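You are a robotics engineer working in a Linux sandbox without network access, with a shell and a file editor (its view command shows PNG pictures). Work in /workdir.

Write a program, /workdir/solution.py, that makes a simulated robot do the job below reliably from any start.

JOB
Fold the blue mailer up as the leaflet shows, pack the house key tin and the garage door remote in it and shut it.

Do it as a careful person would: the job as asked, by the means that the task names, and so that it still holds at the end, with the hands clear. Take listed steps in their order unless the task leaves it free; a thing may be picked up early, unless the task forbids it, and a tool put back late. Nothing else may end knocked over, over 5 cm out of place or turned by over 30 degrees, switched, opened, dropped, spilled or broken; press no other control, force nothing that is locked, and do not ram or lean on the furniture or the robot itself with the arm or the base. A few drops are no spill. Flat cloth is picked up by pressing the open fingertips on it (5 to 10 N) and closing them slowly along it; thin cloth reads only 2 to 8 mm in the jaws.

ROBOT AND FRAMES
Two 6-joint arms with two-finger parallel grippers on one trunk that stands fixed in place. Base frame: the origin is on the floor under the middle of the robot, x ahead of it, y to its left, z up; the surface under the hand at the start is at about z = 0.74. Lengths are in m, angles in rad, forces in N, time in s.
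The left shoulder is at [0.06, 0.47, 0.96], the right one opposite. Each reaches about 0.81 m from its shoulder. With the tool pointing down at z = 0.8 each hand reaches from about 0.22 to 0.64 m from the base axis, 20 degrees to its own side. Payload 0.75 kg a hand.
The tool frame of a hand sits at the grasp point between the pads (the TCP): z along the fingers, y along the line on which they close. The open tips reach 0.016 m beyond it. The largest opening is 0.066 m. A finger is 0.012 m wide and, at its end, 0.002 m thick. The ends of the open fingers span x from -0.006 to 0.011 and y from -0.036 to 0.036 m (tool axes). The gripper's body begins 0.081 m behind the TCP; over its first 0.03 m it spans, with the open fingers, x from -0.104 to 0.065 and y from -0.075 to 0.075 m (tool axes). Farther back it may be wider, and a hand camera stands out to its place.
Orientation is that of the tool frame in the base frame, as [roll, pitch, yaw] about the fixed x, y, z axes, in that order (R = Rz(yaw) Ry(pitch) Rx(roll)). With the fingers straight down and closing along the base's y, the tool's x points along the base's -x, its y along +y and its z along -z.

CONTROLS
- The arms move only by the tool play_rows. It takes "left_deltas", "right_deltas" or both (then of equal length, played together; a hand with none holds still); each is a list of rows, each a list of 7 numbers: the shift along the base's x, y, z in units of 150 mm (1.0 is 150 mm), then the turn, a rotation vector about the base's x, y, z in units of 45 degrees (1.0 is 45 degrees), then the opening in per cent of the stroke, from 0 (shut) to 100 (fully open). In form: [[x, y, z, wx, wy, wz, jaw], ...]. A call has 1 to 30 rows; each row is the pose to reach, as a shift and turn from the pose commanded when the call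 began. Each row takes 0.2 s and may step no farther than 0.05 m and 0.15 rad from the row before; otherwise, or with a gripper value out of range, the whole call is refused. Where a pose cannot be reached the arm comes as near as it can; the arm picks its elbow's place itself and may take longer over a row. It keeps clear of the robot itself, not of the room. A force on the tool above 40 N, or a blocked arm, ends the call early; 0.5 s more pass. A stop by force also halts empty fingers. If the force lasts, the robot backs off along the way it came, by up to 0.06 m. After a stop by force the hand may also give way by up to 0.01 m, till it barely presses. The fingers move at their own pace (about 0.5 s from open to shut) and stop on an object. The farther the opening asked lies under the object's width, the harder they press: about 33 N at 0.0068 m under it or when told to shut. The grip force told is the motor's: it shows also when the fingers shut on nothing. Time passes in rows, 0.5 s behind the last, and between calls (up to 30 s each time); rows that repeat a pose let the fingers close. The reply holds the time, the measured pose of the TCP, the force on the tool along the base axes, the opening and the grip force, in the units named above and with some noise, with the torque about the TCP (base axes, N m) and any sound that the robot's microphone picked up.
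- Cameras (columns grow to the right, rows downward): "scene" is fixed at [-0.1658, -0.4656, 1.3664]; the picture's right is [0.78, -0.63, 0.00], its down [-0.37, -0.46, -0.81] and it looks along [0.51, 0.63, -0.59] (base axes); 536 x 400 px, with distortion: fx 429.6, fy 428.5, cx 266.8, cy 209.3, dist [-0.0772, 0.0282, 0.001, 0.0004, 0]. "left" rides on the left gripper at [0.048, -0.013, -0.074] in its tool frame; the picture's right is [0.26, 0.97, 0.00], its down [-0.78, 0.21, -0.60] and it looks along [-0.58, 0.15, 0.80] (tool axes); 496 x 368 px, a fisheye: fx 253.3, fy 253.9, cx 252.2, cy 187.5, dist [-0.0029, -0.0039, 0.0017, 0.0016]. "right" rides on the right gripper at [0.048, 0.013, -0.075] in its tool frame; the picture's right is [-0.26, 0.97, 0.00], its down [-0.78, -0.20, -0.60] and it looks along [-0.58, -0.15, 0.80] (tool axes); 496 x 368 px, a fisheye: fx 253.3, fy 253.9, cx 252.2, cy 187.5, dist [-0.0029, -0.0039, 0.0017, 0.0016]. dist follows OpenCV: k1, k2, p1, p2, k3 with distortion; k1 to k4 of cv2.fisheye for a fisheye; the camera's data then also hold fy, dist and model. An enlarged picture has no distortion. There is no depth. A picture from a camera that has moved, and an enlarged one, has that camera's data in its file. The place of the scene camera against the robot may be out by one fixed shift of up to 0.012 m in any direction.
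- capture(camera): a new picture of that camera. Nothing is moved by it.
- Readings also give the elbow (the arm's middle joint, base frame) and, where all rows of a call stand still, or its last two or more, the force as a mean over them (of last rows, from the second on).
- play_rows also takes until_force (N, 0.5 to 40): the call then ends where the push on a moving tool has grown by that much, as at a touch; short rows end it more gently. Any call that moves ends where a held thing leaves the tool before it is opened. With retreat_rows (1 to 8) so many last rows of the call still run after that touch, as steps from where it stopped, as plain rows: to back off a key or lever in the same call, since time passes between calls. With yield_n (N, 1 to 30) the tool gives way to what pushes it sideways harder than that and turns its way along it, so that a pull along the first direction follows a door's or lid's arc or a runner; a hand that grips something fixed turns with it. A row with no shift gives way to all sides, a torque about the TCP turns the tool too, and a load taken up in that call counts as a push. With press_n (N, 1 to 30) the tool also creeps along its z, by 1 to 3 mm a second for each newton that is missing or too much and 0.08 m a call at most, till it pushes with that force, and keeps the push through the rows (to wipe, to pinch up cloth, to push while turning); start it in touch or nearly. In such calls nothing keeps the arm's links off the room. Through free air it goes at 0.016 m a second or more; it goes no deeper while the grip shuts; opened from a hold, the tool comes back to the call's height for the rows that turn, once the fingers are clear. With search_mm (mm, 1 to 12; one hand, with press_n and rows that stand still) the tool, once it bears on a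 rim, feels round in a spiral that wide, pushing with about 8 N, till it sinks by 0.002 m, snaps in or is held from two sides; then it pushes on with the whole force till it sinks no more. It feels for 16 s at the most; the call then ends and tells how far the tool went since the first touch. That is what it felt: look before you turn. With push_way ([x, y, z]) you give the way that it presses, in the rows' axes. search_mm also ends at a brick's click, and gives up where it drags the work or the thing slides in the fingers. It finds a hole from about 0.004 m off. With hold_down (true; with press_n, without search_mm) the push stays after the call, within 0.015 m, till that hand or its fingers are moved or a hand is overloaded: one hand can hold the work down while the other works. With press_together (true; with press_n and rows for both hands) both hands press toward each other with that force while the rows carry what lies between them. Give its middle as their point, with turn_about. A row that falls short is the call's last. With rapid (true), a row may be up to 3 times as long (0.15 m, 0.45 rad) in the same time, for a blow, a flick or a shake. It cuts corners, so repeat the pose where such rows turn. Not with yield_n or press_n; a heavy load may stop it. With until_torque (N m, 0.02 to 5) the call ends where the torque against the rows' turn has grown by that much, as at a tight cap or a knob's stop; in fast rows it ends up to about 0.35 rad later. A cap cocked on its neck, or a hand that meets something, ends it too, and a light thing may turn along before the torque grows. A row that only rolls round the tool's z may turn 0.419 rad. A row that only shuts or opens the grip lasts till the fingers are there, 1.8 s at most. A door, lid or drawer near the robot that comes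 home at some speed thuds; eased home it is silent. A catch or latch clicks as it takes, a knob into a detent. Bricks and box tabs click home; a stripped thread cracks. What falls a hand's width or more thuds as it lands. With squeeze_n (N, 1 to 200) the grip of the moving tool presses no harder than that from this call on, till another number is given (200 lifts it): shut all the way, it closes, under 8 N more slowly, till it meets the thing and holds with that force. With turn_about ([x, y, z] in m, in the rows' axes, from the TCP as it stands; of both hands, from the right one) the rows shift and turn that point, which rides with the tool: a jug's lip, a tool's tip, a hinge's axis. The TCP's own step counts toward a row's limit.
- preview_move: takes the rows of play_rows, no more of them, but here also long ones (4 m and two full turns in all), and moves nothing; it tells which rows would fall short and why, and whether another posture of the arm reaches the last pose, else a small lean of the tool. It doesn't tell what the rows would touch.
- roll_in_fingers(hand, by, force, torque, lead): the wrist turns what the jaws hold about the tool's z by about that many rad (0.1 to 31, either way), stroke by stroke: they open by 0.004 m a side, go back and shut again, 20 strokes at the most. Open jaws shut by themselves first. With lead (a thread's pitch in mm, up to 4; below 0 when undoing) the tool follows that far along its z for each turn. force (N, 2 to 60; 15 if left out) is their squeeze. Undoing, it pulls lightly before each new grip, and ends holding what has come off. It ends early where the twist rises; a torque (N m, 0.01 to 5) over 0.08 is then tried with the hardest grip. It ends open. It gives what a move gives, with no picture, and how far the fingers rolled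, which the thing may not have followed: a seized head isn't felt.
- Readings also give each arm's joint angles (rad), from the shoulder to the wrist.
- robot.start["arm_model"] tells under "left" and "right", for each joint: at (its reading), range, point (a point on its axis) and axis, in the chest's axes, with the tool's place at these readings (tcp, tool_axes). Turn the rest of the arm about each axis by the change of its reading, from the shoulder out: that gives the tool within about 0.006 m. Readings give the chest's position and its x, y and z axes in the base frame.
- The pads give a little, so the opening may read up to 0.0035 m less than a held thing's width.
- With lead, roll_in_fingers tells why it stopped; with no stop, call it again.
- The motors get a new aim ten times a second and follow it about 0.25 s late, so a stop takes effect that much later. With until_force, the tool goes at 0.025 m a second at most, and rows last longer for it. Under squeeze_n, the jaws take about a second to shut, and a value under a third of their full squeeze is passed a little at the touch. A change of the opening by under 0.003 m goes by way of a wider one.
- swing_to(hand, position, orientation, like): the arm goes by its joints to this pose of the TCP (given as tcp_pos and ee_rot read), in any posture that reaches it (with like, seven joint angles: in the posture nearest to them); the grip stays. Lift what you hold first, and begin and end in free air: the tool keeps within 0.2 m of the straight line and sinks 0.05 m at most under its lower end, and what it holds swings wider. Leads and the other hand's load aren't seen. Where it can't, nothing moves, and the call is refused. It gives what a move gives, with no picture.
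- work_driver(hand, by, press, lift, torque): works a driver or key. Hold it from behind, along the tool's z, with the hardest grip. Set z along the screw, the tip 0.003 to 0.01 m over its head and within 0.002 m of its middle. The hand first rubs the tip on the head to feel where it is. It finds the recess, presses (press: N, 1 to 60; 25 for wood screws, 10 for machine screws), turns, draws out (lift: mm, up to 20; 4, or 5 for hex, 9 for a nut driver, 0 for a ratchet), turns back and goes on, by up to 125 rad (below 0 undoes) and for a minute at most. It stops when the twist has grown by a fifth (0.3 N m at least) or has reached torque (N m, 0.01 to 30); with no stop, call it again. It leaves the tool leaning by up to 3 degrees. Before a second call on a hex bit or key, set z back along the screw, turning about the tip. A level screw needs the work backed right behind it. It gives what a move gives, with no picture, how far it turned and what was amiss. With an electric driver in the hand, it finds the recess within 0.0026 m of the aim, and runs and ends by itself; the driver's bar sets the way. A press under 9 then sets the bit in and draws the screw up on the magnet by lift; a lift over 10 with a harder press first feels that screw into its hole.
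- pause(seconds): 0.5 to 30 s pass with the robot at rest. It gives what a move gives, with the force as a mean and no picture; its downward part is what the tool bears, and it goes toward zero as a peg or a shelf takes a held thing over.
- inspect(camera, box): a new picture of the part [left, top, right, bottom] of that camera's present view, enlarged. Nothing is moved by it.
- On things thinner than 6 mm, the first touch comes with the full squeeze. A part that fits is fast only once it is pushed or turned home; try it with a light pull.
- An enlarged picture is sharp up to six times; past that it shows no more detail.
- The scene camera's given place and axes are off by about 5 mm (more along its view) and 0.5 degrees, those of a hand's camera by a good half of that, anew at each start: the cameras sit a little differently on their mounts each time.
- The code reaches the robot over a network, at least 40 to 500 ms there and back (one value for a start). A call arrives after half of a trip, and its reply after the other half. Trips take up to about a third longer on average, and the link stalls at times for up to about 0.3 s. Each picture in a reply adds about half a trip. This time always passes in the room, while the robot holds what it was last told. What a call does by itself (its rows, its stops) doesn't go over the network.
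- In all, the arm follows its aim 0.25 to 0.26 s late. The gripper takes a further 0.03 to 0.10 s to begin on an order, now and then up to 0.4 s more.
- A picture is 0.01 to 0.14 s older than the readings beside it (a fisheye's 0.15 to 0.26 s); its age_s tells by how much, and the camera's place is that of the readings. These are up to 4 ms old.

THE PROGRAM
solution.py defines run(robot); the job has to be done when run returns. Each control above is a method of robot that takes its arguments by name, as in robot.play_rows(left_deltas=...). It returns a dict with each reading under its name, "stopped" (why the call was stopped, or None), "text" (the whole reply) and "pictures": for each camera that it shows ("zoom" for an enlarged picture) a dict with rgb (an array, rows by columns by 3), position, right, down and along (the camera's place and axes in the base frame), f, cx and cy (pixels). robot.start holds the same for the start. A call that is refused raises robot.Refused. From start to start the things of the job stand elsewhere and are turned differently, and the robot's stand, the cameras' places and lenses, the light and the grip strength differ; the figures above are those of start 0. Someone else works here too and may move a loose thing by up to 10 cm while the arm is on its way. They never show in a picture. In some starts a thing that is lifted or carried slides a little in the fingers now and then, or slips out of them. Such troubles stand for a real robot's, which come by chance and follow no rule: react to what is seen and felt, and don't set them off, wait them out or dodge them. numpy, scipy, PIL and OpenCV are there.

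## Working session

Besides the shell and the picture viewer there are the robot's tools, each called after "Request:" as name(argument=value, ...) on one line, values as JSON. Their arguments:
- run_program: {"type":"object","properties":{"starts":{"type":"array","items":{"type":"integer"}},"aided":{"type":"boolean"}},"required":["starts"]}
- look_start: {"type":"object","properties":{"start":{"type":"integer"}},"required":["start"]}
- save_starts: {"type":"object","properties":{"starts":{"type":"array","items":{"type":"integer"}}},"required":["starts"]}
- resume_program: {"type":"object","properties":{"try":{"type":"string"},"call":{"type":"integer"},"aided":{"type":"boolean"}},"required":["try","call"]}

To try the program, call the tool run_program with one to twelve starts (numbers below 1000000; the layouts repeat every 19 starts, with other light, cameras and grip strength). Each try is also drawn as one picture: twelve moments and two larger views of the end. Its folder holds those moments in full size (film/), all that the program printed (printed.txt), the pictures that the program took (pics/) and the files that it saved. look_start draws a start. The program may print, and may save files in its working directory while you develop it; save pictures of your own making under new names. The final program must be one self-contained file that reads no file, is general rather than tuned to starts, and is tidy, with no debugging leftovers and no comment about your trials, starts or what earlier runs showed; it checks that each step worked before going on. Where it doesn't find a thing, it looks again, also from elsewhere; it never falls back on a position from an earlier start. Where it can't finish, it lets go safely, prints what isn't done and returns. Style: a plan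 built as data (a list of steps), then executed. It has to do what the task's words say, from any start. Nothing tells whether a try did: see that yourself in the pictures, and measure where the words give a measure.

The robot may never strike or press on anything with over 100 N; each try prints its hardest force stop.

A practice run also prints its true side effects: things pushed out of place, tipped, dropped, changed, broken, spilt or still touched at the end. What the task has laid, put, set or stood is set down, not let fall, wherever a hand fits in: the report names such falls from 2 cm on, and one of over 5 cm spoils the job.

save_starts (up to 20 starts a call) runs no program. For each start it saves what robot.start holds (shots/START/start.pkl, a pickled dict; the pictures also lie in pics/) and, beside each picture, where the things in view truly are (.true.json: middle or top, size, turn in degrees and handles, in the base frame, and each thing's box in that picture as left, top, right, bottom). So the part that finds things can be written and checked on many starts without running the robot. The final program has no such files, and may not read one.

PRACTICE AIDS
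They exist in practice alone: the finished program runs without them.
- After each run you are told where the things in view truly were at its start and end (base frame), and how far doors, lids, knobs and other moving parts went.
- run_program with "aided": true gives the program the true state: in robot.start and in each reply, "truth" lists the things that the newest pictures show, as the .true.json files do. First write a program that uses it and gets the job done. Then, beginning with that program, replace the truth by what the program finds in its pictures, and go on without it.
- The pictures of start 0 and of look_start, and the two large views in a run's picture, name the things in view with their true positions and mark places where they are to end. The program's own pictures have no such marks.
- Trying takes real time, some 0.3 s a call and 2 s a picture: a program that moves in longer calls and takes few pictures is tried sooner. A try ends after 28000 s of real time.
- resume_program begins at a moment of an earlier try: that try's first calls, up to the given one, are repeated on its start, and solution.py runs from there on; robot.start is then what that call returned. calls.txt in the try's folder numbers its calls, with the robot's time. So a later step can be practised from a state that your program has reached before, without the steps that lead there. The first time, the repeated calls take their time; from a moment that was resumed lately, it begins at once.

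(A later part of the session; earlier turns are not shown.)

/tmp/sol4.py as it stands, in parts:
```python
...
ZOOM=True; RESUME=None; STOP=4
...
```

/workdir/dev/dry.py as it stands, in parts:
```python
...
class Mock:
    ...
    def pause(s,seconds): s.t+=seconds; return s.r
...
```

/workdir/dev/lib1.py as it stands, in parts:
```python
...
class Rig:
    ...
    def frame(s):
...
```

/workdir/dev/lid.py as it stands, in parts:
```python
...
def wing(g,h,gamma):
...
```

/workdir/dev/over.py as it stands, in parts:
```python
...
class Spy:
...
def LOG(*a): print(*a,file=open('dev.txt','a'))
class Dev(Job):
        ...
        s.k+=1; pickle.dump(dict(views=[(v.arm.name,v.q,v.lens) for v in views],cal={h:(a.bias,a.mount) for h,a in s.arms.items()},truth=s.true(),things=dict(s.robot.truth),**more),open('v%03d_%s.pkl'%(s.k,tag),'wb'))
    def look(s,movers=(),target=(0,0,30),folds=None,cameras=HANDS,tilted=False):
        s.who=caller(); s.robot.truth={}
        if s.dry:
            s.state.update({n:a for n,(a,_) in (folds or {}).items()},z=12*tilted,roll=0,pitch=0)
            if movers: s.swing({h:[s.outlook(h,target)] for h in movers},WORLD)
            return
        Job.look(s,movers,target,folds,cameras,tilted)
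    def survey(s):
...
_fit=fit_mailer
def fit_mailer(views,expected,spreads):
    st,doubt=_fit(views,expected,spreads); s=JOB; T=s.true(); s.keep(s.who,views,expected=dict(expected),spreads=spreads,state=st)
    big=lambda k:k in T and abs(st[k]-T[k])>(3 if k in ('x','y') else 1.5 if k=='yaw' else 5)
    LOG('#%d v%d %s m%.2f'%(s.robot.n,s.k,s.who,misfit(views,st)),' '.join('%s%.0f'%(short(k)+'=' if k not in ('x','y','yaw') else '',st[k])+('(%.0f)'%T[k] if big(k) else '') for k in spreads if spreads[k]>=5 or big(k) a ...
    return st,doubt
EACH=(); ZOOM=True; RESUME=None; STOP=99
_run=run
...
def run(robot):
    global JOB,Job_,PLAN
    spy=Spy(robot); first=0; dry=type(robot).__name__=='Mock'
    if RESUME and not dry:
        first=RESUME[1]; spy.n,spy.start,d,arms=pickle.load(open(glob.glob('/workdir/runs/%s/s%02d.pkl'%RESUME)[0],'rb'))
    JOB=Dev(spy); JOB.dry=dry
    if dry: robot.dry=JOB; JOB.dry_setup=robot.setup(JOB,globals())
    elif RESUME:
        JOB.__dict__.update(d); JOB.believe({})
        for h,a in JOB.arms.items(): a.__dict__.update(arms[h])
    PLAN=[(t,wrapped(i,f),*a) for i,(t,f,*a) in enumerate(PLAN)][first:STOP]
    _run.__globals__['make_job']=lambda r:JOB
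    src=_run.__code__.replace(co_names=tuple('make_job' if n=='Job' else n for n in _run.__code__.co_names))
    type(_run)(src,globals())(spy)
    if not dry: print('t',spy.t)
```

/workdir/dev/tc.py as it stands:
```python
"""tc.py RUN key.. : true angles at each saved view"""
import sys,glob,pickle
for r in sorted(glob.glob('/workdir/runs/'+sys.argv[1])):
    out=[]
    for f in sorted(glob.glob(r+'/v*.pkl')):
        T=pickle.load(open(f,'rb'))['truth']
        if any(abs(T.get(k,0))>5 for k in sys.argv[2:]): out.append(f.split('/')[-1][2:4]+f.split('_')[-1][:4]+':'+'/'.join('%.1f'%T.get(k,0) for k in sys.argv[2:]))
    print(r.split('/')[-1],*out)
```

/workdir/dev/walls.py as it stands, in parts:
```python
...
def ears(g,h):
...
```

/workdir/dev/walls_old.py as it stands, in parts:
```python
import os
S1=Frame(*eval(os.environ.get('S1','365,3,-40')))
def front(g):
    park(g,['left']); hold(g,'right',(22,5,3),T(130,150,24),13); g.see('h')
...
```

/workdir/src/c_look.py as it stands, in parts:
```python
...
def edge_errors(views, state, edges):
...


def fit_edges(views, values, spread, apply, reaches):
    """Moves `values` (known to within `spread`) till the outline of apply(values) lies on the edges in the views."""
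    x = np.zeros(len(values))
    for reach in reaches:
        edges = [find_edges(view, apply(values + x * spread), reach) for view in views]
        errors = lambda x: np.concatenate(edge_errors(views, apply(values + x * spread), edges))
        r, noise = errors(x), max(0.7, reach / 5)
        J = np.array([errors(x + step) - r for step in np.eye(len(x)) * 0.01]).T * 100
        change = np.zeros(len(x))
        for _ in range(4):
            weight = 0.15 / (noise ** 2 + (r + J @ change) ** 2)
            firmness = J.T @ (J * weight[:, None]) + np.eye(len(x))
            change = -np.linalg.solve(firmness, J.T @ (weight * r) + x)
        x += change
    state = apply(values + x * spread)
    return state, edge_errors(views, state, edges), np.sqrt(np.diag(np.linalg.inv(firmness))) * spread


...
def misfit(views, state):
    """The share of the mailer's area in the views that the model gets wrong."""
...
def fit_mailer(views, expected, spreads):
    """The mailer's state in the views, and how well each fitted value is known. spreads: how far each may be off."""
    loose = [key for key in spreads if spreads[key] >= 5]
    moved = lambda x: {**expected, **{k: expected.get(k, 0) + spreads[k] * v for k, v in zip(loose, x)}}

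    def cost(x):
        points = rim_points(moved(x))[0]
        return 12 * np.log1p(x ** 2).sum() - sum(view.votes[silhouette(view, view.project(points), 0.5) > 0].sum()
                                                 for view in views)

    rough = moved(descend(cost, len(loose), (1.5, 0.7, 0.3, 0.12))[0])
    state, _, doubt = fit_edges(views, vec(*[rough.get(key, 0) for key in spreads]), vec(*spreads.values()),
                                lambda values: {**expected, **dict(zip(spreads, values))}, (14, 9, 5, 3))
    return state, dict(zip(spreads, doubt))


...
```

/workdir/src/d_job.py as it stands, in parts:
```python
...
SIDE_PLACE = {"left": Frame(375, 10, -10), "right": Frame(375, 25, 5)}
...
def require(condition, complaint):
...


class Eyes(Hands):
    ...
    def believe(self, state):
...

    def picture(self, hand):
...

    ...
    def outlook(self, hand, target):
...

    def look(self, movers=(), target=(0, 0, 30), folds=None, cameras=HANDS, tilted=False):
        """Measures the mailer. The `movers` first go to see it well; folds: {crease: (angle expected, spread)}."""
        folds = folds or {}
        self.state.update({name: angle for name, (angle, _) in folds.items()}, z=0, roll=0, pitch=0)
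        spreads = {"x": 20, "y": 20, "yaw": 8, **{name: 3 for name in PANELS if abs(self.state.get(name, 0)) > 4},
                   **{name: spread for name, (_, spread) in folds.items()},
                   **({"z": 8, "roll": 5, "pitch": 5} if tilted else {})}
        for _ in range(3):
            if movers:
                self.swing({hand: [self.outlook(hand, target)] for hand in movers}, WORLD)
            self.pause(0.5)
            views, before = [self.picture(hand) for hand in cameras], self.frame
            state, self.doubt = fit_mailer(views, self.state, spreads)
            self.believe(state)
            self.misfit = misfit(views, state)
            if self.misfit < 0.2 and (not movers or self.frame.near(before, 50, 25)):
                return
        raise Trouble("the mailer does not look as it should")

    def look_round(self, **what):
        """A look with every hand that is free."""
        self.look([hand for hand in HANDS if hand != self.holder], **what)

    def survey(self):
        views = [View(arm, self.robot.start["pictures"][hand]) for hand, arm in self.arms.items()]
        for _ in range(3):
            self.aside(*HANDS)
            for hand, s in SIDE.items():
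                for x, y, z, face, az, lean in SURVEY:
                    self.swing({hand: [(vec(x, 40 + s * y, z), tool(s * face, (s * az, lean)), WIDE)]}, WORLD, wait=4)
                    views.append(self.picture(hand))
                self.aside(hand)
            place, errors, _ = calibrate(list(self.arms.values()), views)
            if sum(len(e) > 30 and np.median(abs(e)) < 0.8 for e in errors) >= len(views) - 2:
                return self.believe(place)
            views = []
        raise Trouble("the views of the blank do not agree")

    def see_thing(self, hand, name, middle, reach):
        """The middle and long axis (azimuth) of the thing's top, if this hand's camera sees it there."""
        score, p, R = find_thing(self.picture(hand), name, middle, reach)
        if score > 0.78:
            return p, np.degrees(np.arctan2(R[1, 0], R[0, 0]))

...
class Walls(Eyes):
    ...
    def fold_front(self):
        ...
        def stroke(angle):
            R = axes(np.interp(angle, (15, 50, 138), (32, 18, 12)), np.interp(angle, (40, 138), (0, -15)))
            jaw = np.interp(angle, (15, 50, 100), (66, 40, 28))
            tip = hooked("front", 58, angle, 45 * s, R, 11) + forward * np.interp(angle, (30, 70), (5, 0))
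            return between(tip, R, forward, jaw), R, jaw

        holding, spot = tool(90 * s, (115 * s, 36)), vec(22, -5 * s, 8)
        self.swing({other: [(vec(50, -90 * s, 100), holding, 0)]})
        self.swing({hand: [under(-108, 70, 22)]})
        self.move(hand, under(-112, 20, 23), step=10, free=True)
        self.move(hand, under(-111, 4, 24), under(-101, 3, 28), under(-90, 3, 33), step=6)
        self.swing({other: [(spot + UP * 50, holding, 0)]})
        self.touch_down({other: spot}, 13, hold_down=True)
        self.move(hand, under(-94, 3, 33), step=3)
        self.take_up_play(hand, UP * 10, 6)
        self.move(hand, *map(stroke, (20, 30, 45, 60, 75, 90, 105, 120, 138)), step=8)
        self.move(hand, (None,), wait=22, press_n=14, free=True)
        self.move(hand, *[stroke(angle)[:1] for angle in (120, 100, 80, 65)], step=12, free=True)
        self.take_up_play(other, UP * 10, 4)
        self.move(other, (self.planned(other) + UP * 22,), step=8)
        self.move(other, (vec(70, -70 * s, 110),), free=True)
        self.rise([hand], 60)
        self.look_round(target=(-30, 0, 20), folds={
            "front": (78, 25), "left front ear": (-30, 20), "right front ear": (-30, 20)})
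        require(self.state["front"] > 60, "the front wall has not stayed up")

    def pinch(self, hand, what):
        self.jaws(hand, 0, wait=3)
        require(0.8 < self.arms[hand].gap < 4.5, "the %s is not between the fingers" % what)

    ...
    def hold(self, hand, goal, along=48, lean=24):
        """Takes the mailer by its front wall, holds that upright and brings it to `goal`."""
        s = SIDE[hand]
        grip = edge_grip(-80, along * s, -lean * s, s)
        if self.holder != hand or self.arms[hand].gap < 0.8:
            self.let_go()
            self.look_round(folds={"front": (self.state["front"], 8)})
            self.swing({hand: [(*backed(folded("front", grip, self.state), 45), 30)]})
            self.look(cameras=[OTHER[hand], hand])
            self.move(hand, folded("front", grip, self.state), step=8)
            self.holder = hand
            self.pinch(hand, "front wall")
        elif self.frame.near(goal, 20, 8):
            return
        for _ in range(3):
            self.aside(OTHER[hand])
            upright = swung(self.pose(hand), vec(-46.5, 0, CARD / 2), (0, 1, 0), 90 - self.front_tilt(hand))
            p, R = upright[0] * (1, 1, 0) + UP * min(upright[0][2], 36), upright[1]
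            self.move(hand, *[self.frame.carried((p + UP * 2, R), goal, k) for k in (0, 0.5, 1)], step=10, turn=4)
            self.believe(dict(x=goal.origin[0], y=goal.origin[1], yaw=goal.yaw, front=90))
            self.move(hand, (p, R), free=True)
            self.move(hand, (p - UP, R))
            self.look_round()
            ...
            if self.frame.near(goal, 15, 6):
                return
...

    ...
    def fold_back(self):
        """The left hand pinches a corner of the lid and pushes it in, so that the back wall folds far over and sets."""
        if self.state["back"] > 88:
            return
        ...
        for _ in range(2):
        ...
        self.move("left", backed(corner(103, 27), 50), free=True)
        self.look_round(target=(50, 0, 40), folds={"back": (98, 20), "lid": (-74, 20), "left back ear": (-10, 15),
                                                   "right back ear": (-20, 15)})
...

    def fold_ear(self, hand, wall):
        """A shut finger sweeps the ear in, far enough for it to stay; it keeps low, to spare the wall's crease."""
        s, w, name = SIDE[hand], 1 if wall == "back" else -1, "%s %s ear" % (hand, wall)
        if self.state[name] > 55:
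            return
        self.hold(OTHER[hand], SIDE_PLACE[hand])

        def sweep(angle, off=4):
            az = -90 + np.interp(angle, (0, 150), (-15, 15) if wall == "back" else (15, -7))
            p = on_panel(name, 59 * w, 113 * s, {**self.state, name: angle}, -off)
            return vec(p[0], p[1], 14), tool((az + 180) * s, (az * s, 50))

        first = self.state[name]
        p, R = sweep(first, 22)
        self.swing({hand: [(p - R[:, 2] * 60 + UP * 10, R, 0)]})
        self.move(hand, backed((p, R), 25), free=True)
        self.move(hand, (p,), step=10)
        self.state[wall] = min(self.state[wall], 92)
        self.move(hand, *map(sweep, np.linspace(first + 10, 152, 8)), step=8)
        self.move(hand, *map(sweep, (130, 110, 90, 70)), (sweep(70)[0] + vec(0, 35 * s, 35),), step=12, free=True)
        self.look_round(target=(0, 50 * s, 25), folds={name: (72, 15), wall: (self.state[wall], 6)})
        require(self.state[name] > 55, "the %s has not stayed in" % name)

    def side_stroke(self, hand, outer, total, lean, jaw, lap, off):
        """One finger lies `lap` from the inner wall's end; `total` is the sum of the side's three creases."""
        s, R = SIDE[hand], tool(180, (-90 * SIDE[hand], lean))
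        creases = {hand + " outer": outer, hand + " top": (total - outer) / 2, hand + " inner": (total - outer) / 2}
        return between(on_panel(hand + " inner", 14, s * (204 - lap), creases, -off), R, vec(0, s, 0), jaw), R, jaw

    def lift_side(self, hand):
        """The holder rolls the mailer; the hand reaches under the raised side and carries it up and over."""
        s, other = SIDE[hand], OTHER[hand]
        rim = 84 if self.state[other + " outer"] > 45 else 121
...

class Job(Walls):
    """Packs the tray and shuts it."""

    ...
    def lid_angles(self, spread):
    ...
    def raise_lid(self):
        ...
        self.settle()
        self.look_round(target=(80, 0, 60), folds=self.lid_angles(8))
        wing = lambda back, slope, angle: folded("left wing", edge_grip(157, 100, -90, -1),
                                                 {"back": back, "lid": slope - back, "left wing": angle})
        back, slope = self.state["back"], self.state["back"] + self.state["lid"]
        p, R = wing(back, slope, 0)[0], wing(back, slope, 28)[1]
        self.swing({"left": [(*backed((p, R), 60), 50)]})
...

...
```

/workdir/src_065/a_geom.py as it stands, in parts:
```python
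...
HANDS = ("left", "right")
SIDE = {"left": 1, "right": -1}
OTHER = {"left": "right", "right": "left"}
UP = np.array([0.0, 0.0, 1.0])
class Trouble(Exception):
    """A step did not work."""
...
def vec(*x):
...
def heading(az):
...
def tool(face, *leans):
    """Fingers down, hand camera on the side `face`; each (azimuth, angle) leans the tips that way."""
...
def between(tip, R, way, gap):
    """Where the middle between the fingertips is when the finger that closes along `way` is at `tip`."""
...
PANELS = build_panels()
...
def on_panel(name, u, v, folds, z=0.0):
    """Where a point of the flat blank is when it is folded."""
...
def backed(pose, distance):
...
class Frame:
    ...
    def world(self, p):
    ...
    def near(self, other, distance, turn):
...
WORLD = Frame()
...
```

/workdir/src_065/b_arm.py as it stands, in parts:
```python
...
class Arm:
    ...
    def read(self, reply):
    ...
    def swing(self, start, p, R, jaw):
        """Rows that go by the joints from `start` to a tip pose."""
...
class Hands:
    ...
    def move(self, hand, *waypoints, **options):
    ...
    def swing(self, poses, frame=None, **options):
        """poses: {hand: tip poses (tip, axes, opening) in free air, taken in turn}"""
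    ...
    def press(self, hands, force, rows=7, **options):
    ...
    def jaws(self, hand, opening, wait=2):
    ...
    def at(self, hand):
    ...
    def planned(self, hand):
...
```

```bash
cd /workdir
cp -r src src_066; python3 - <<'E'
import re
p='/workdir/src/d_job.py'; s=open(p).read()
def rep(a,b,n=1):
    global s
    assert s.count(a)>=1,a
    s=s.replace(a,b) if n==0 else s.replace(a,b,n)
a=s.index('    def look(self, movers'); b=s.index('    def look_round')
s=s[:a]+'''    def look(self, movers=(), target=(0, 0, 30), folds=None, cameras=HANDS, tilted=False, instead=None):
        """Measures the mailer. The `movers` first go to see it well.

        folds: {crease: (angle expected, spread)}; instead: the same for the case that the last step has failed."""
        def fit(case):
            expected = {**self.state, **{name: angle for name, (angle, _) in case.items()}, "z": 0, "roll": 0, "pitch": 0}
            spreads = {"x": 20, "y": 20, "yaw": 8, **{name: 3 for name in PANELS if abs(expected.get(name, 0)) > 4},
                       **{name: spread for name, (_, spread) in case.items()},
                       **({"z": 8, "roll": 5, "pitch": 5} if tilted else {})}
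            state = fit_mailer(views, expected, spreads)
            return misfit(views, state), state

        for _ in range(3):
            if movers:
                self.swing({hand: [self.outlook(hand, target)] for hand in movers}, WORLD)
            self.pause(0.5)
            views, before = [self.picture(hand) for hand in cameras], self.frame
            wrong, state = min(map(fit, [folds or {}] + [instead] * bool(instead)), key=lambda result: result[0])
            self.believe(state)
            if wrong < 0.2 and (not movers or self.frame.near(before, 50, 25)):
                return
        raise Trouble("the mailer does not look as it should")

'''+s[b:]
rep('''        self.move(hand, under(-94, 3, 33), step=3)
''','''        self.believe(dict(zip("xy", self.frame.world((np.clip(self.at(other)[0] - spot[0], 0, 7), 0, 0)))))
        self.move(hand, under(-93, 3, 33), step=3)
''')
rep('np.interp(angle, (30, 70), (5, 0))','np.interp(angle, (30, 50, 90), (6, 6, 0))')
rep('''        self.look_round(target=(-30, 0, 20), folds={
            "front": (78, 25), "left front ear": (-30, 20), "right front ear": (-30, 20)})''',
'''        ears = lambda angle: {side + " front ear": (angle, 12) for side in HANDS}
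        self.look_round(target=(-30, 0, 20), folds={"front": (79, 4), **ears(-20)}, instead={"front": (5, 15), **ears(0)})''')
rep('''            self.look_round(folds={"front": (self.state["front"], 8)})
''','''            self.look_round(folds={"front": (self.state["front"], 4)})
''')
rep('self.state["back"] > 88','self.state["back"] > 78',0)
rep('''        for _ in range(3):
            self.pause(27)
''','''        self.pause(28)
''')
rep('folds={"back": (98, 20), "lid": (-74, 20),','folds={"back": (88, 15), "lid": (-58, 15),')
a=s.index('    def fold_ear('); b=s.index('    def side_stroke')
s=s[:a]+'''    def fold_ear(self, hand, wall):
        """One finger sweeps the ear in. At the back the other goes behind the wall, and the two clamp the ear flat."""
        s, back, name = SIDE[hand], wall == "back", "%s %s ear" % (hand, wall)
        w, least = (1, 80) if back else (-1, 55)
        if self.state[name] > least:
            return
        self.hold(OTHER[hand], SIDE_PLACE[hand])

        def sweep(angle, off=4, behind=14):
            az = -90 + np.interp(angle, (0, 100, 150), (-15, 0, 0) if back else (15, 0, -7))
            p = on_panel(name, 59 * w, 113 * s, {**self.state, name: angle}, -off)
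            R, jaw = tool((az + 180) * s, (az * s, 52)), back * np.interp(angle, (20, 80), (0, 46.5 + behind - p[0]))
            return between(vec(p[0], p[1], 16), R, heading(0), jaw), R, jaw

        first = self.state[name]
        p, R, _ = sweep(first, 22)
        self.swing({hand: [(p - R[:, 2] * 60 + UP * 10, R, 0)]})
        self.move(hand, backed((p, R), 25), free=True)
        self.move(hand, (p,), step=10)
        self.state[wall] = min(self.state[wall], 92)
        self.move(hand, *map(sweep, np.linspace(first + 10, 135 if back else 152, 8)), step=8)
        if back:
            self.move(hand, sweep(150, 3, 8), (vec(43, 55 * s, 19), None, 0), step=4, wait=3)
            require(3.5 < self.arms[hand].gap < 10, "the %s is not clamped on its wall" % name)
            self.pause(12)
        way = [sweep(angle, 4, 8) for angle in (140, 120, 100, 85, 70)]
        self.move(hand, *way, (way[-1][0] + vec(0, 35 * s, 25),), step=10, free=True)
        self.look_round(target=(0, 50 * s, 25), folds={
            name: (least + 15, 15), wall: (self.state[wall], 6), **({hand + " wing": (10, 15)} if back else {})})
        require(self.state[name] > least, "the %s has not stayed in" % name)

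'''+s[b:]
a=s.index('        self.jaws(hand, 0, wait=3)\n        z = self.planned(hand)[2]'); b=s.index('class Job(Walls)')
s=s[:a]+'''        self.seat(hand)
        self.look_round(target=(0, 40 * s, 30), folds=self.side_angles(hand, 90, 87, 92, 90, 3),
                        instead=self.side_angles(hand, 51, 35, 68, 80, 10))
        require(self.clicked and self.state[hand + " outer"] > 78, "the %s tab has not clicked home" % hand)

    def side_angles(self, hand, outer, top, inner, ears, spread):
        angles = {"outer": outer, "inner": inner, "front ear": ears, "back ear": ears}
        return {hand + " top": (top, 3), "back": (self.state["back"], 6),
                **{hand + " " + part: (angle, spread) for part, angle in angles.items()}}

    def seat(self, hand, rocks=(5, -8)):
        """Clamps the doubled side, rocks the tab into its slot and presses on the top."""
        s, axes = SIDE[hand], lambda lean: tool(180, (-90 * SIDE[hand], lean))
        self.move(hand, (None, None, 0), wait=3)
        z = self.planned(hand)[2]
        for lean in rocks:
            self.move(hand, (vec(14, (78 - lean / 6) * s, z - 2 * (lean < 0)), axes(lean)), turn=2, wait=1)
        self.move(hand, (None, None, 28), wait=2)
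        self.move(hand, (vec(14, 79 * s, 80), axes(6)), (vec(8, 68 * s, 82), axes(55), 0), free=True)
        self.move(hand, (vec(8, 66 * s, 66),), step=8)
        self.press([hand], 12, rows=9)
        self.move(hand, (vec(14, 100 * s, 110),), free=True)


'''+s[b:]
rep('''        self.look_round(target=(80, 0, 60), folds=self.lid_angles(8))
''','''        self.look_round(target=(80, 0, 60), folds=self.lid_angles(8))
        first = self.state["left wing"]
''')
rep('p, R = wing(back, slope, 0)[0], wing(back, slope, 28)[1]','p, R = wing(back, slope, first)[0], wing(back, slope, 28)[1]')
open(p,'w').write(s)
p='/workdir/src/c_look.py'; s=open(p).read()
rep('''    state, _, doubt = fit_edges(views, vec(*[rough.get(key, 0) for key in spreads]), vec(*spreads.values()),
                                lambda values: {**expected, **dict(zip(spreads, values))}, (14, 9, 5, 3))
    return state, dict(zip(spreads, doubt))''','''    return fit_edges(views, vec(*[rough.get(key, 0) for key in spreads]), vec(*spreads.values()),
                     lambda values: {**expected, **dict(zip(spreads, values))}, (14, 9, 5, 3))[0]''')
rep('''"""The mailer's state in the views, and how well each fitted value is known. spreads: how far each may be off."""''','''"""The mailer's state in the views. spreads: how far each value may be off the expected one."""''')
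rep("    return state, edge_errors(views, state, edges), np.sqrt(np.diag(np.linalg.inv(firmness))) * spread","    return state, edge_errors(views, state, edges)")
open(p,'w').write(s)
p='/workdir/src/d_job.py'; s=open(p).read()
rep('place, errors, _ = calibrate','place, errors = calibrate')
open(p,'w').write(s)
p='/workdir/dev/over.py'; s=open(p).read()
rep("cameras=HANDS,tilted=False):","cameras=HANDS,tilted=False,instead=None):")
rep("Job.look(s,movers,target,folds,cameras,tilted)","Job.look(s,movers,target,folds,cameras,tilted,instead)")
rep("st,doubt=_fit(","st=_fit("); rep("    return st,doubt","    return st")
rep("    def see_thing(","""    def seat(s,hand):
        k=(VAR+(hand=='left'))%3; LOG('variant',k); Job.seat(s,hand,[(5,-8),(-15,),(8,-15)][k])
    def see_thing(""")
rep("EACH=(); ZOOM","import os\nVAR=int((re.findall(r'start(\\d+)',os.getcwd()) or [0])[-1]); LOG(os.getcwd())\nEACH=(); ZOOM")
rep("    spy=Spy(robot); first=0;","    global VAR\n    if 'start' not in os.getcwd(): VAR=int(sum(robot.start['left_tcp_pos'])*1e4)\n    spy=Spy(robot); first=0;")
open(p,'w').write(s)
E
grep -n "doubt\|self.misfit" src/*.py dev/over.py dev/see.py dev/views.py; ./mk "EACH=('tuck','seat','fold_ear')"; time python3 dev/dry.py 2>&1 | cut -c1-220 | tail -70; rm -f dev.txt
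```

```text
== 0 survey
== 1 clear_away
== 2 clear_away
== 3 fold_front
== 4 fold_back
== 5 fold_ear
#89 fold_ear:998 (15 rows)  l.bar/left wing=-1@15
#90 fold_ear:1000 (6 rows)  l.bar/left wing=-1@3
#91 fold_ear:1004 (12 rows)  l.bar/left wing=-0@1
== 6 fold_ear
== 7 fold_ear
#124 fold_ear:998 (16 rows)  r.bar/right wing=-1@16
#125 fold_ear:1000 (6 rows)  r.bar/right wing=-1@3
#126 fold_ear:1004 (12 rows)  r.bar/right wing=-0@1
== 8 fold_ear
#140 fold_ear:995 (3 rows)  r q[  43   30  133  132   39 -164] q5min 38 
#141 fold_ear:996 (3 rows)  r q[  45   34  129  134   39 -164] q5min 39 
#142 fold_ear:998 (17 rows)  r q[  40   44  100   85   44 -133] q5min 38 
== 9 fold_side
variant 0
== 10 fold_side
variant 1
#191 seat:1068 (7 rows)  l.wrist/r.d405=-2@5
#192 seat:1069 (3 rows)  l.wrist/r.d405=-2@1
#193 seat:1070 (15 rows)  l.wrist/r.d405=-3@1
== 11 pack
== 12 pack
== 13 fold_wings
flip [  8.  30.   0. 110. -98. -86.  48.]
== 14 tuck
#275 tuck:1246 (19 rows)  r.bar/flap=3@19
#277 tuck:1250 (9 rows)  r.bar/flap=-1@7
#278 tuck:1254 (9 rows)  r.bar/flap=0@1
time 752 s, 285 calls
real	0m59.196s
user	0m58.809s
sys	0m0.214s
```

```bash
cd /workdir; python3 - <<'E'
p='/workdir/src/d_job.py'; s=open(p).read()
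def rep(a,b):
    global s
    assert s.count(a)==1,a
    s=s.replace(a,b)
rep('''            p = on_panel(name, 59 * w, 113 * s, {**self.state, name: angle}, -off)
            R, jaw = tool((az + 180) * s, (az * s, 52)), back * np.interp(angle, (20, 80), (0, 46.5 + behind - p[0]))
            return between(vec(p[0], p[1], 16), R, heading(0), jaw), R, jaw
''','''            near = back * np.interp(angle, (40, 120), (0, 1))
            p = on_panel(name, 59 * w, (113 - 11 * near) * s, {**self.state, name: angle}, -off)
            R = tool((az + 180) * s, (az * s, 50 + 10 * near))
            jaw = back * np.interp(angle, (20, 80), (0, 46.5 + behind - p[0]))
            return between(vec(p[0], p[1], 14 + 11 * near), R, heading(0), jaw), R, jaw
''')
rep('(vec(43, 55 * s, 19), None, 0)','(vec(43, 61 * s, 25), None, 0)')
open(p,'w').write(s)
E
sed -i 's/\[(5,-8),(-15,),(8,-15)\]/[(5,-8),(-12,),(9,-12)]/' dev/over.py; ./mk "EACH=('tuck','seat','fold_ear')"; python3 dev/dry.py 80 2>&1 | cut -c1-220 | tail -30; rm -f dev.txt
```

```text
== 0 survey
== 1 clear_away
== 2 clear_away
== 3 fold_front
== 4 fold_back
== 5 fold_ear
== 6 fold_ear
== 7 fold_ear
== 8 fold_ear
== 9 fold_side
variant 0
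== 10 fold_side
variant 1
#191 seat:1070 (5 rows)  l.wrist/r.d405=-2@5
#192 seat:1071 (3 rows)  l.wrist/r.d405=-2@1
== 11 pack
== 12 pack
== 13 fold_wings
flip [  8.  30.   0. 110. -98. -86.  48.]
== 14 tuck
#275 tuck:1248 (19 rows)  r.bar/flap=3@19
#277 tuck:1252 (9 rows)  r.bar/flap=-1@7
#278 tuck:1256 (9 rows)  r.bar/flap=0@1
time 750 s, 285 calls
```

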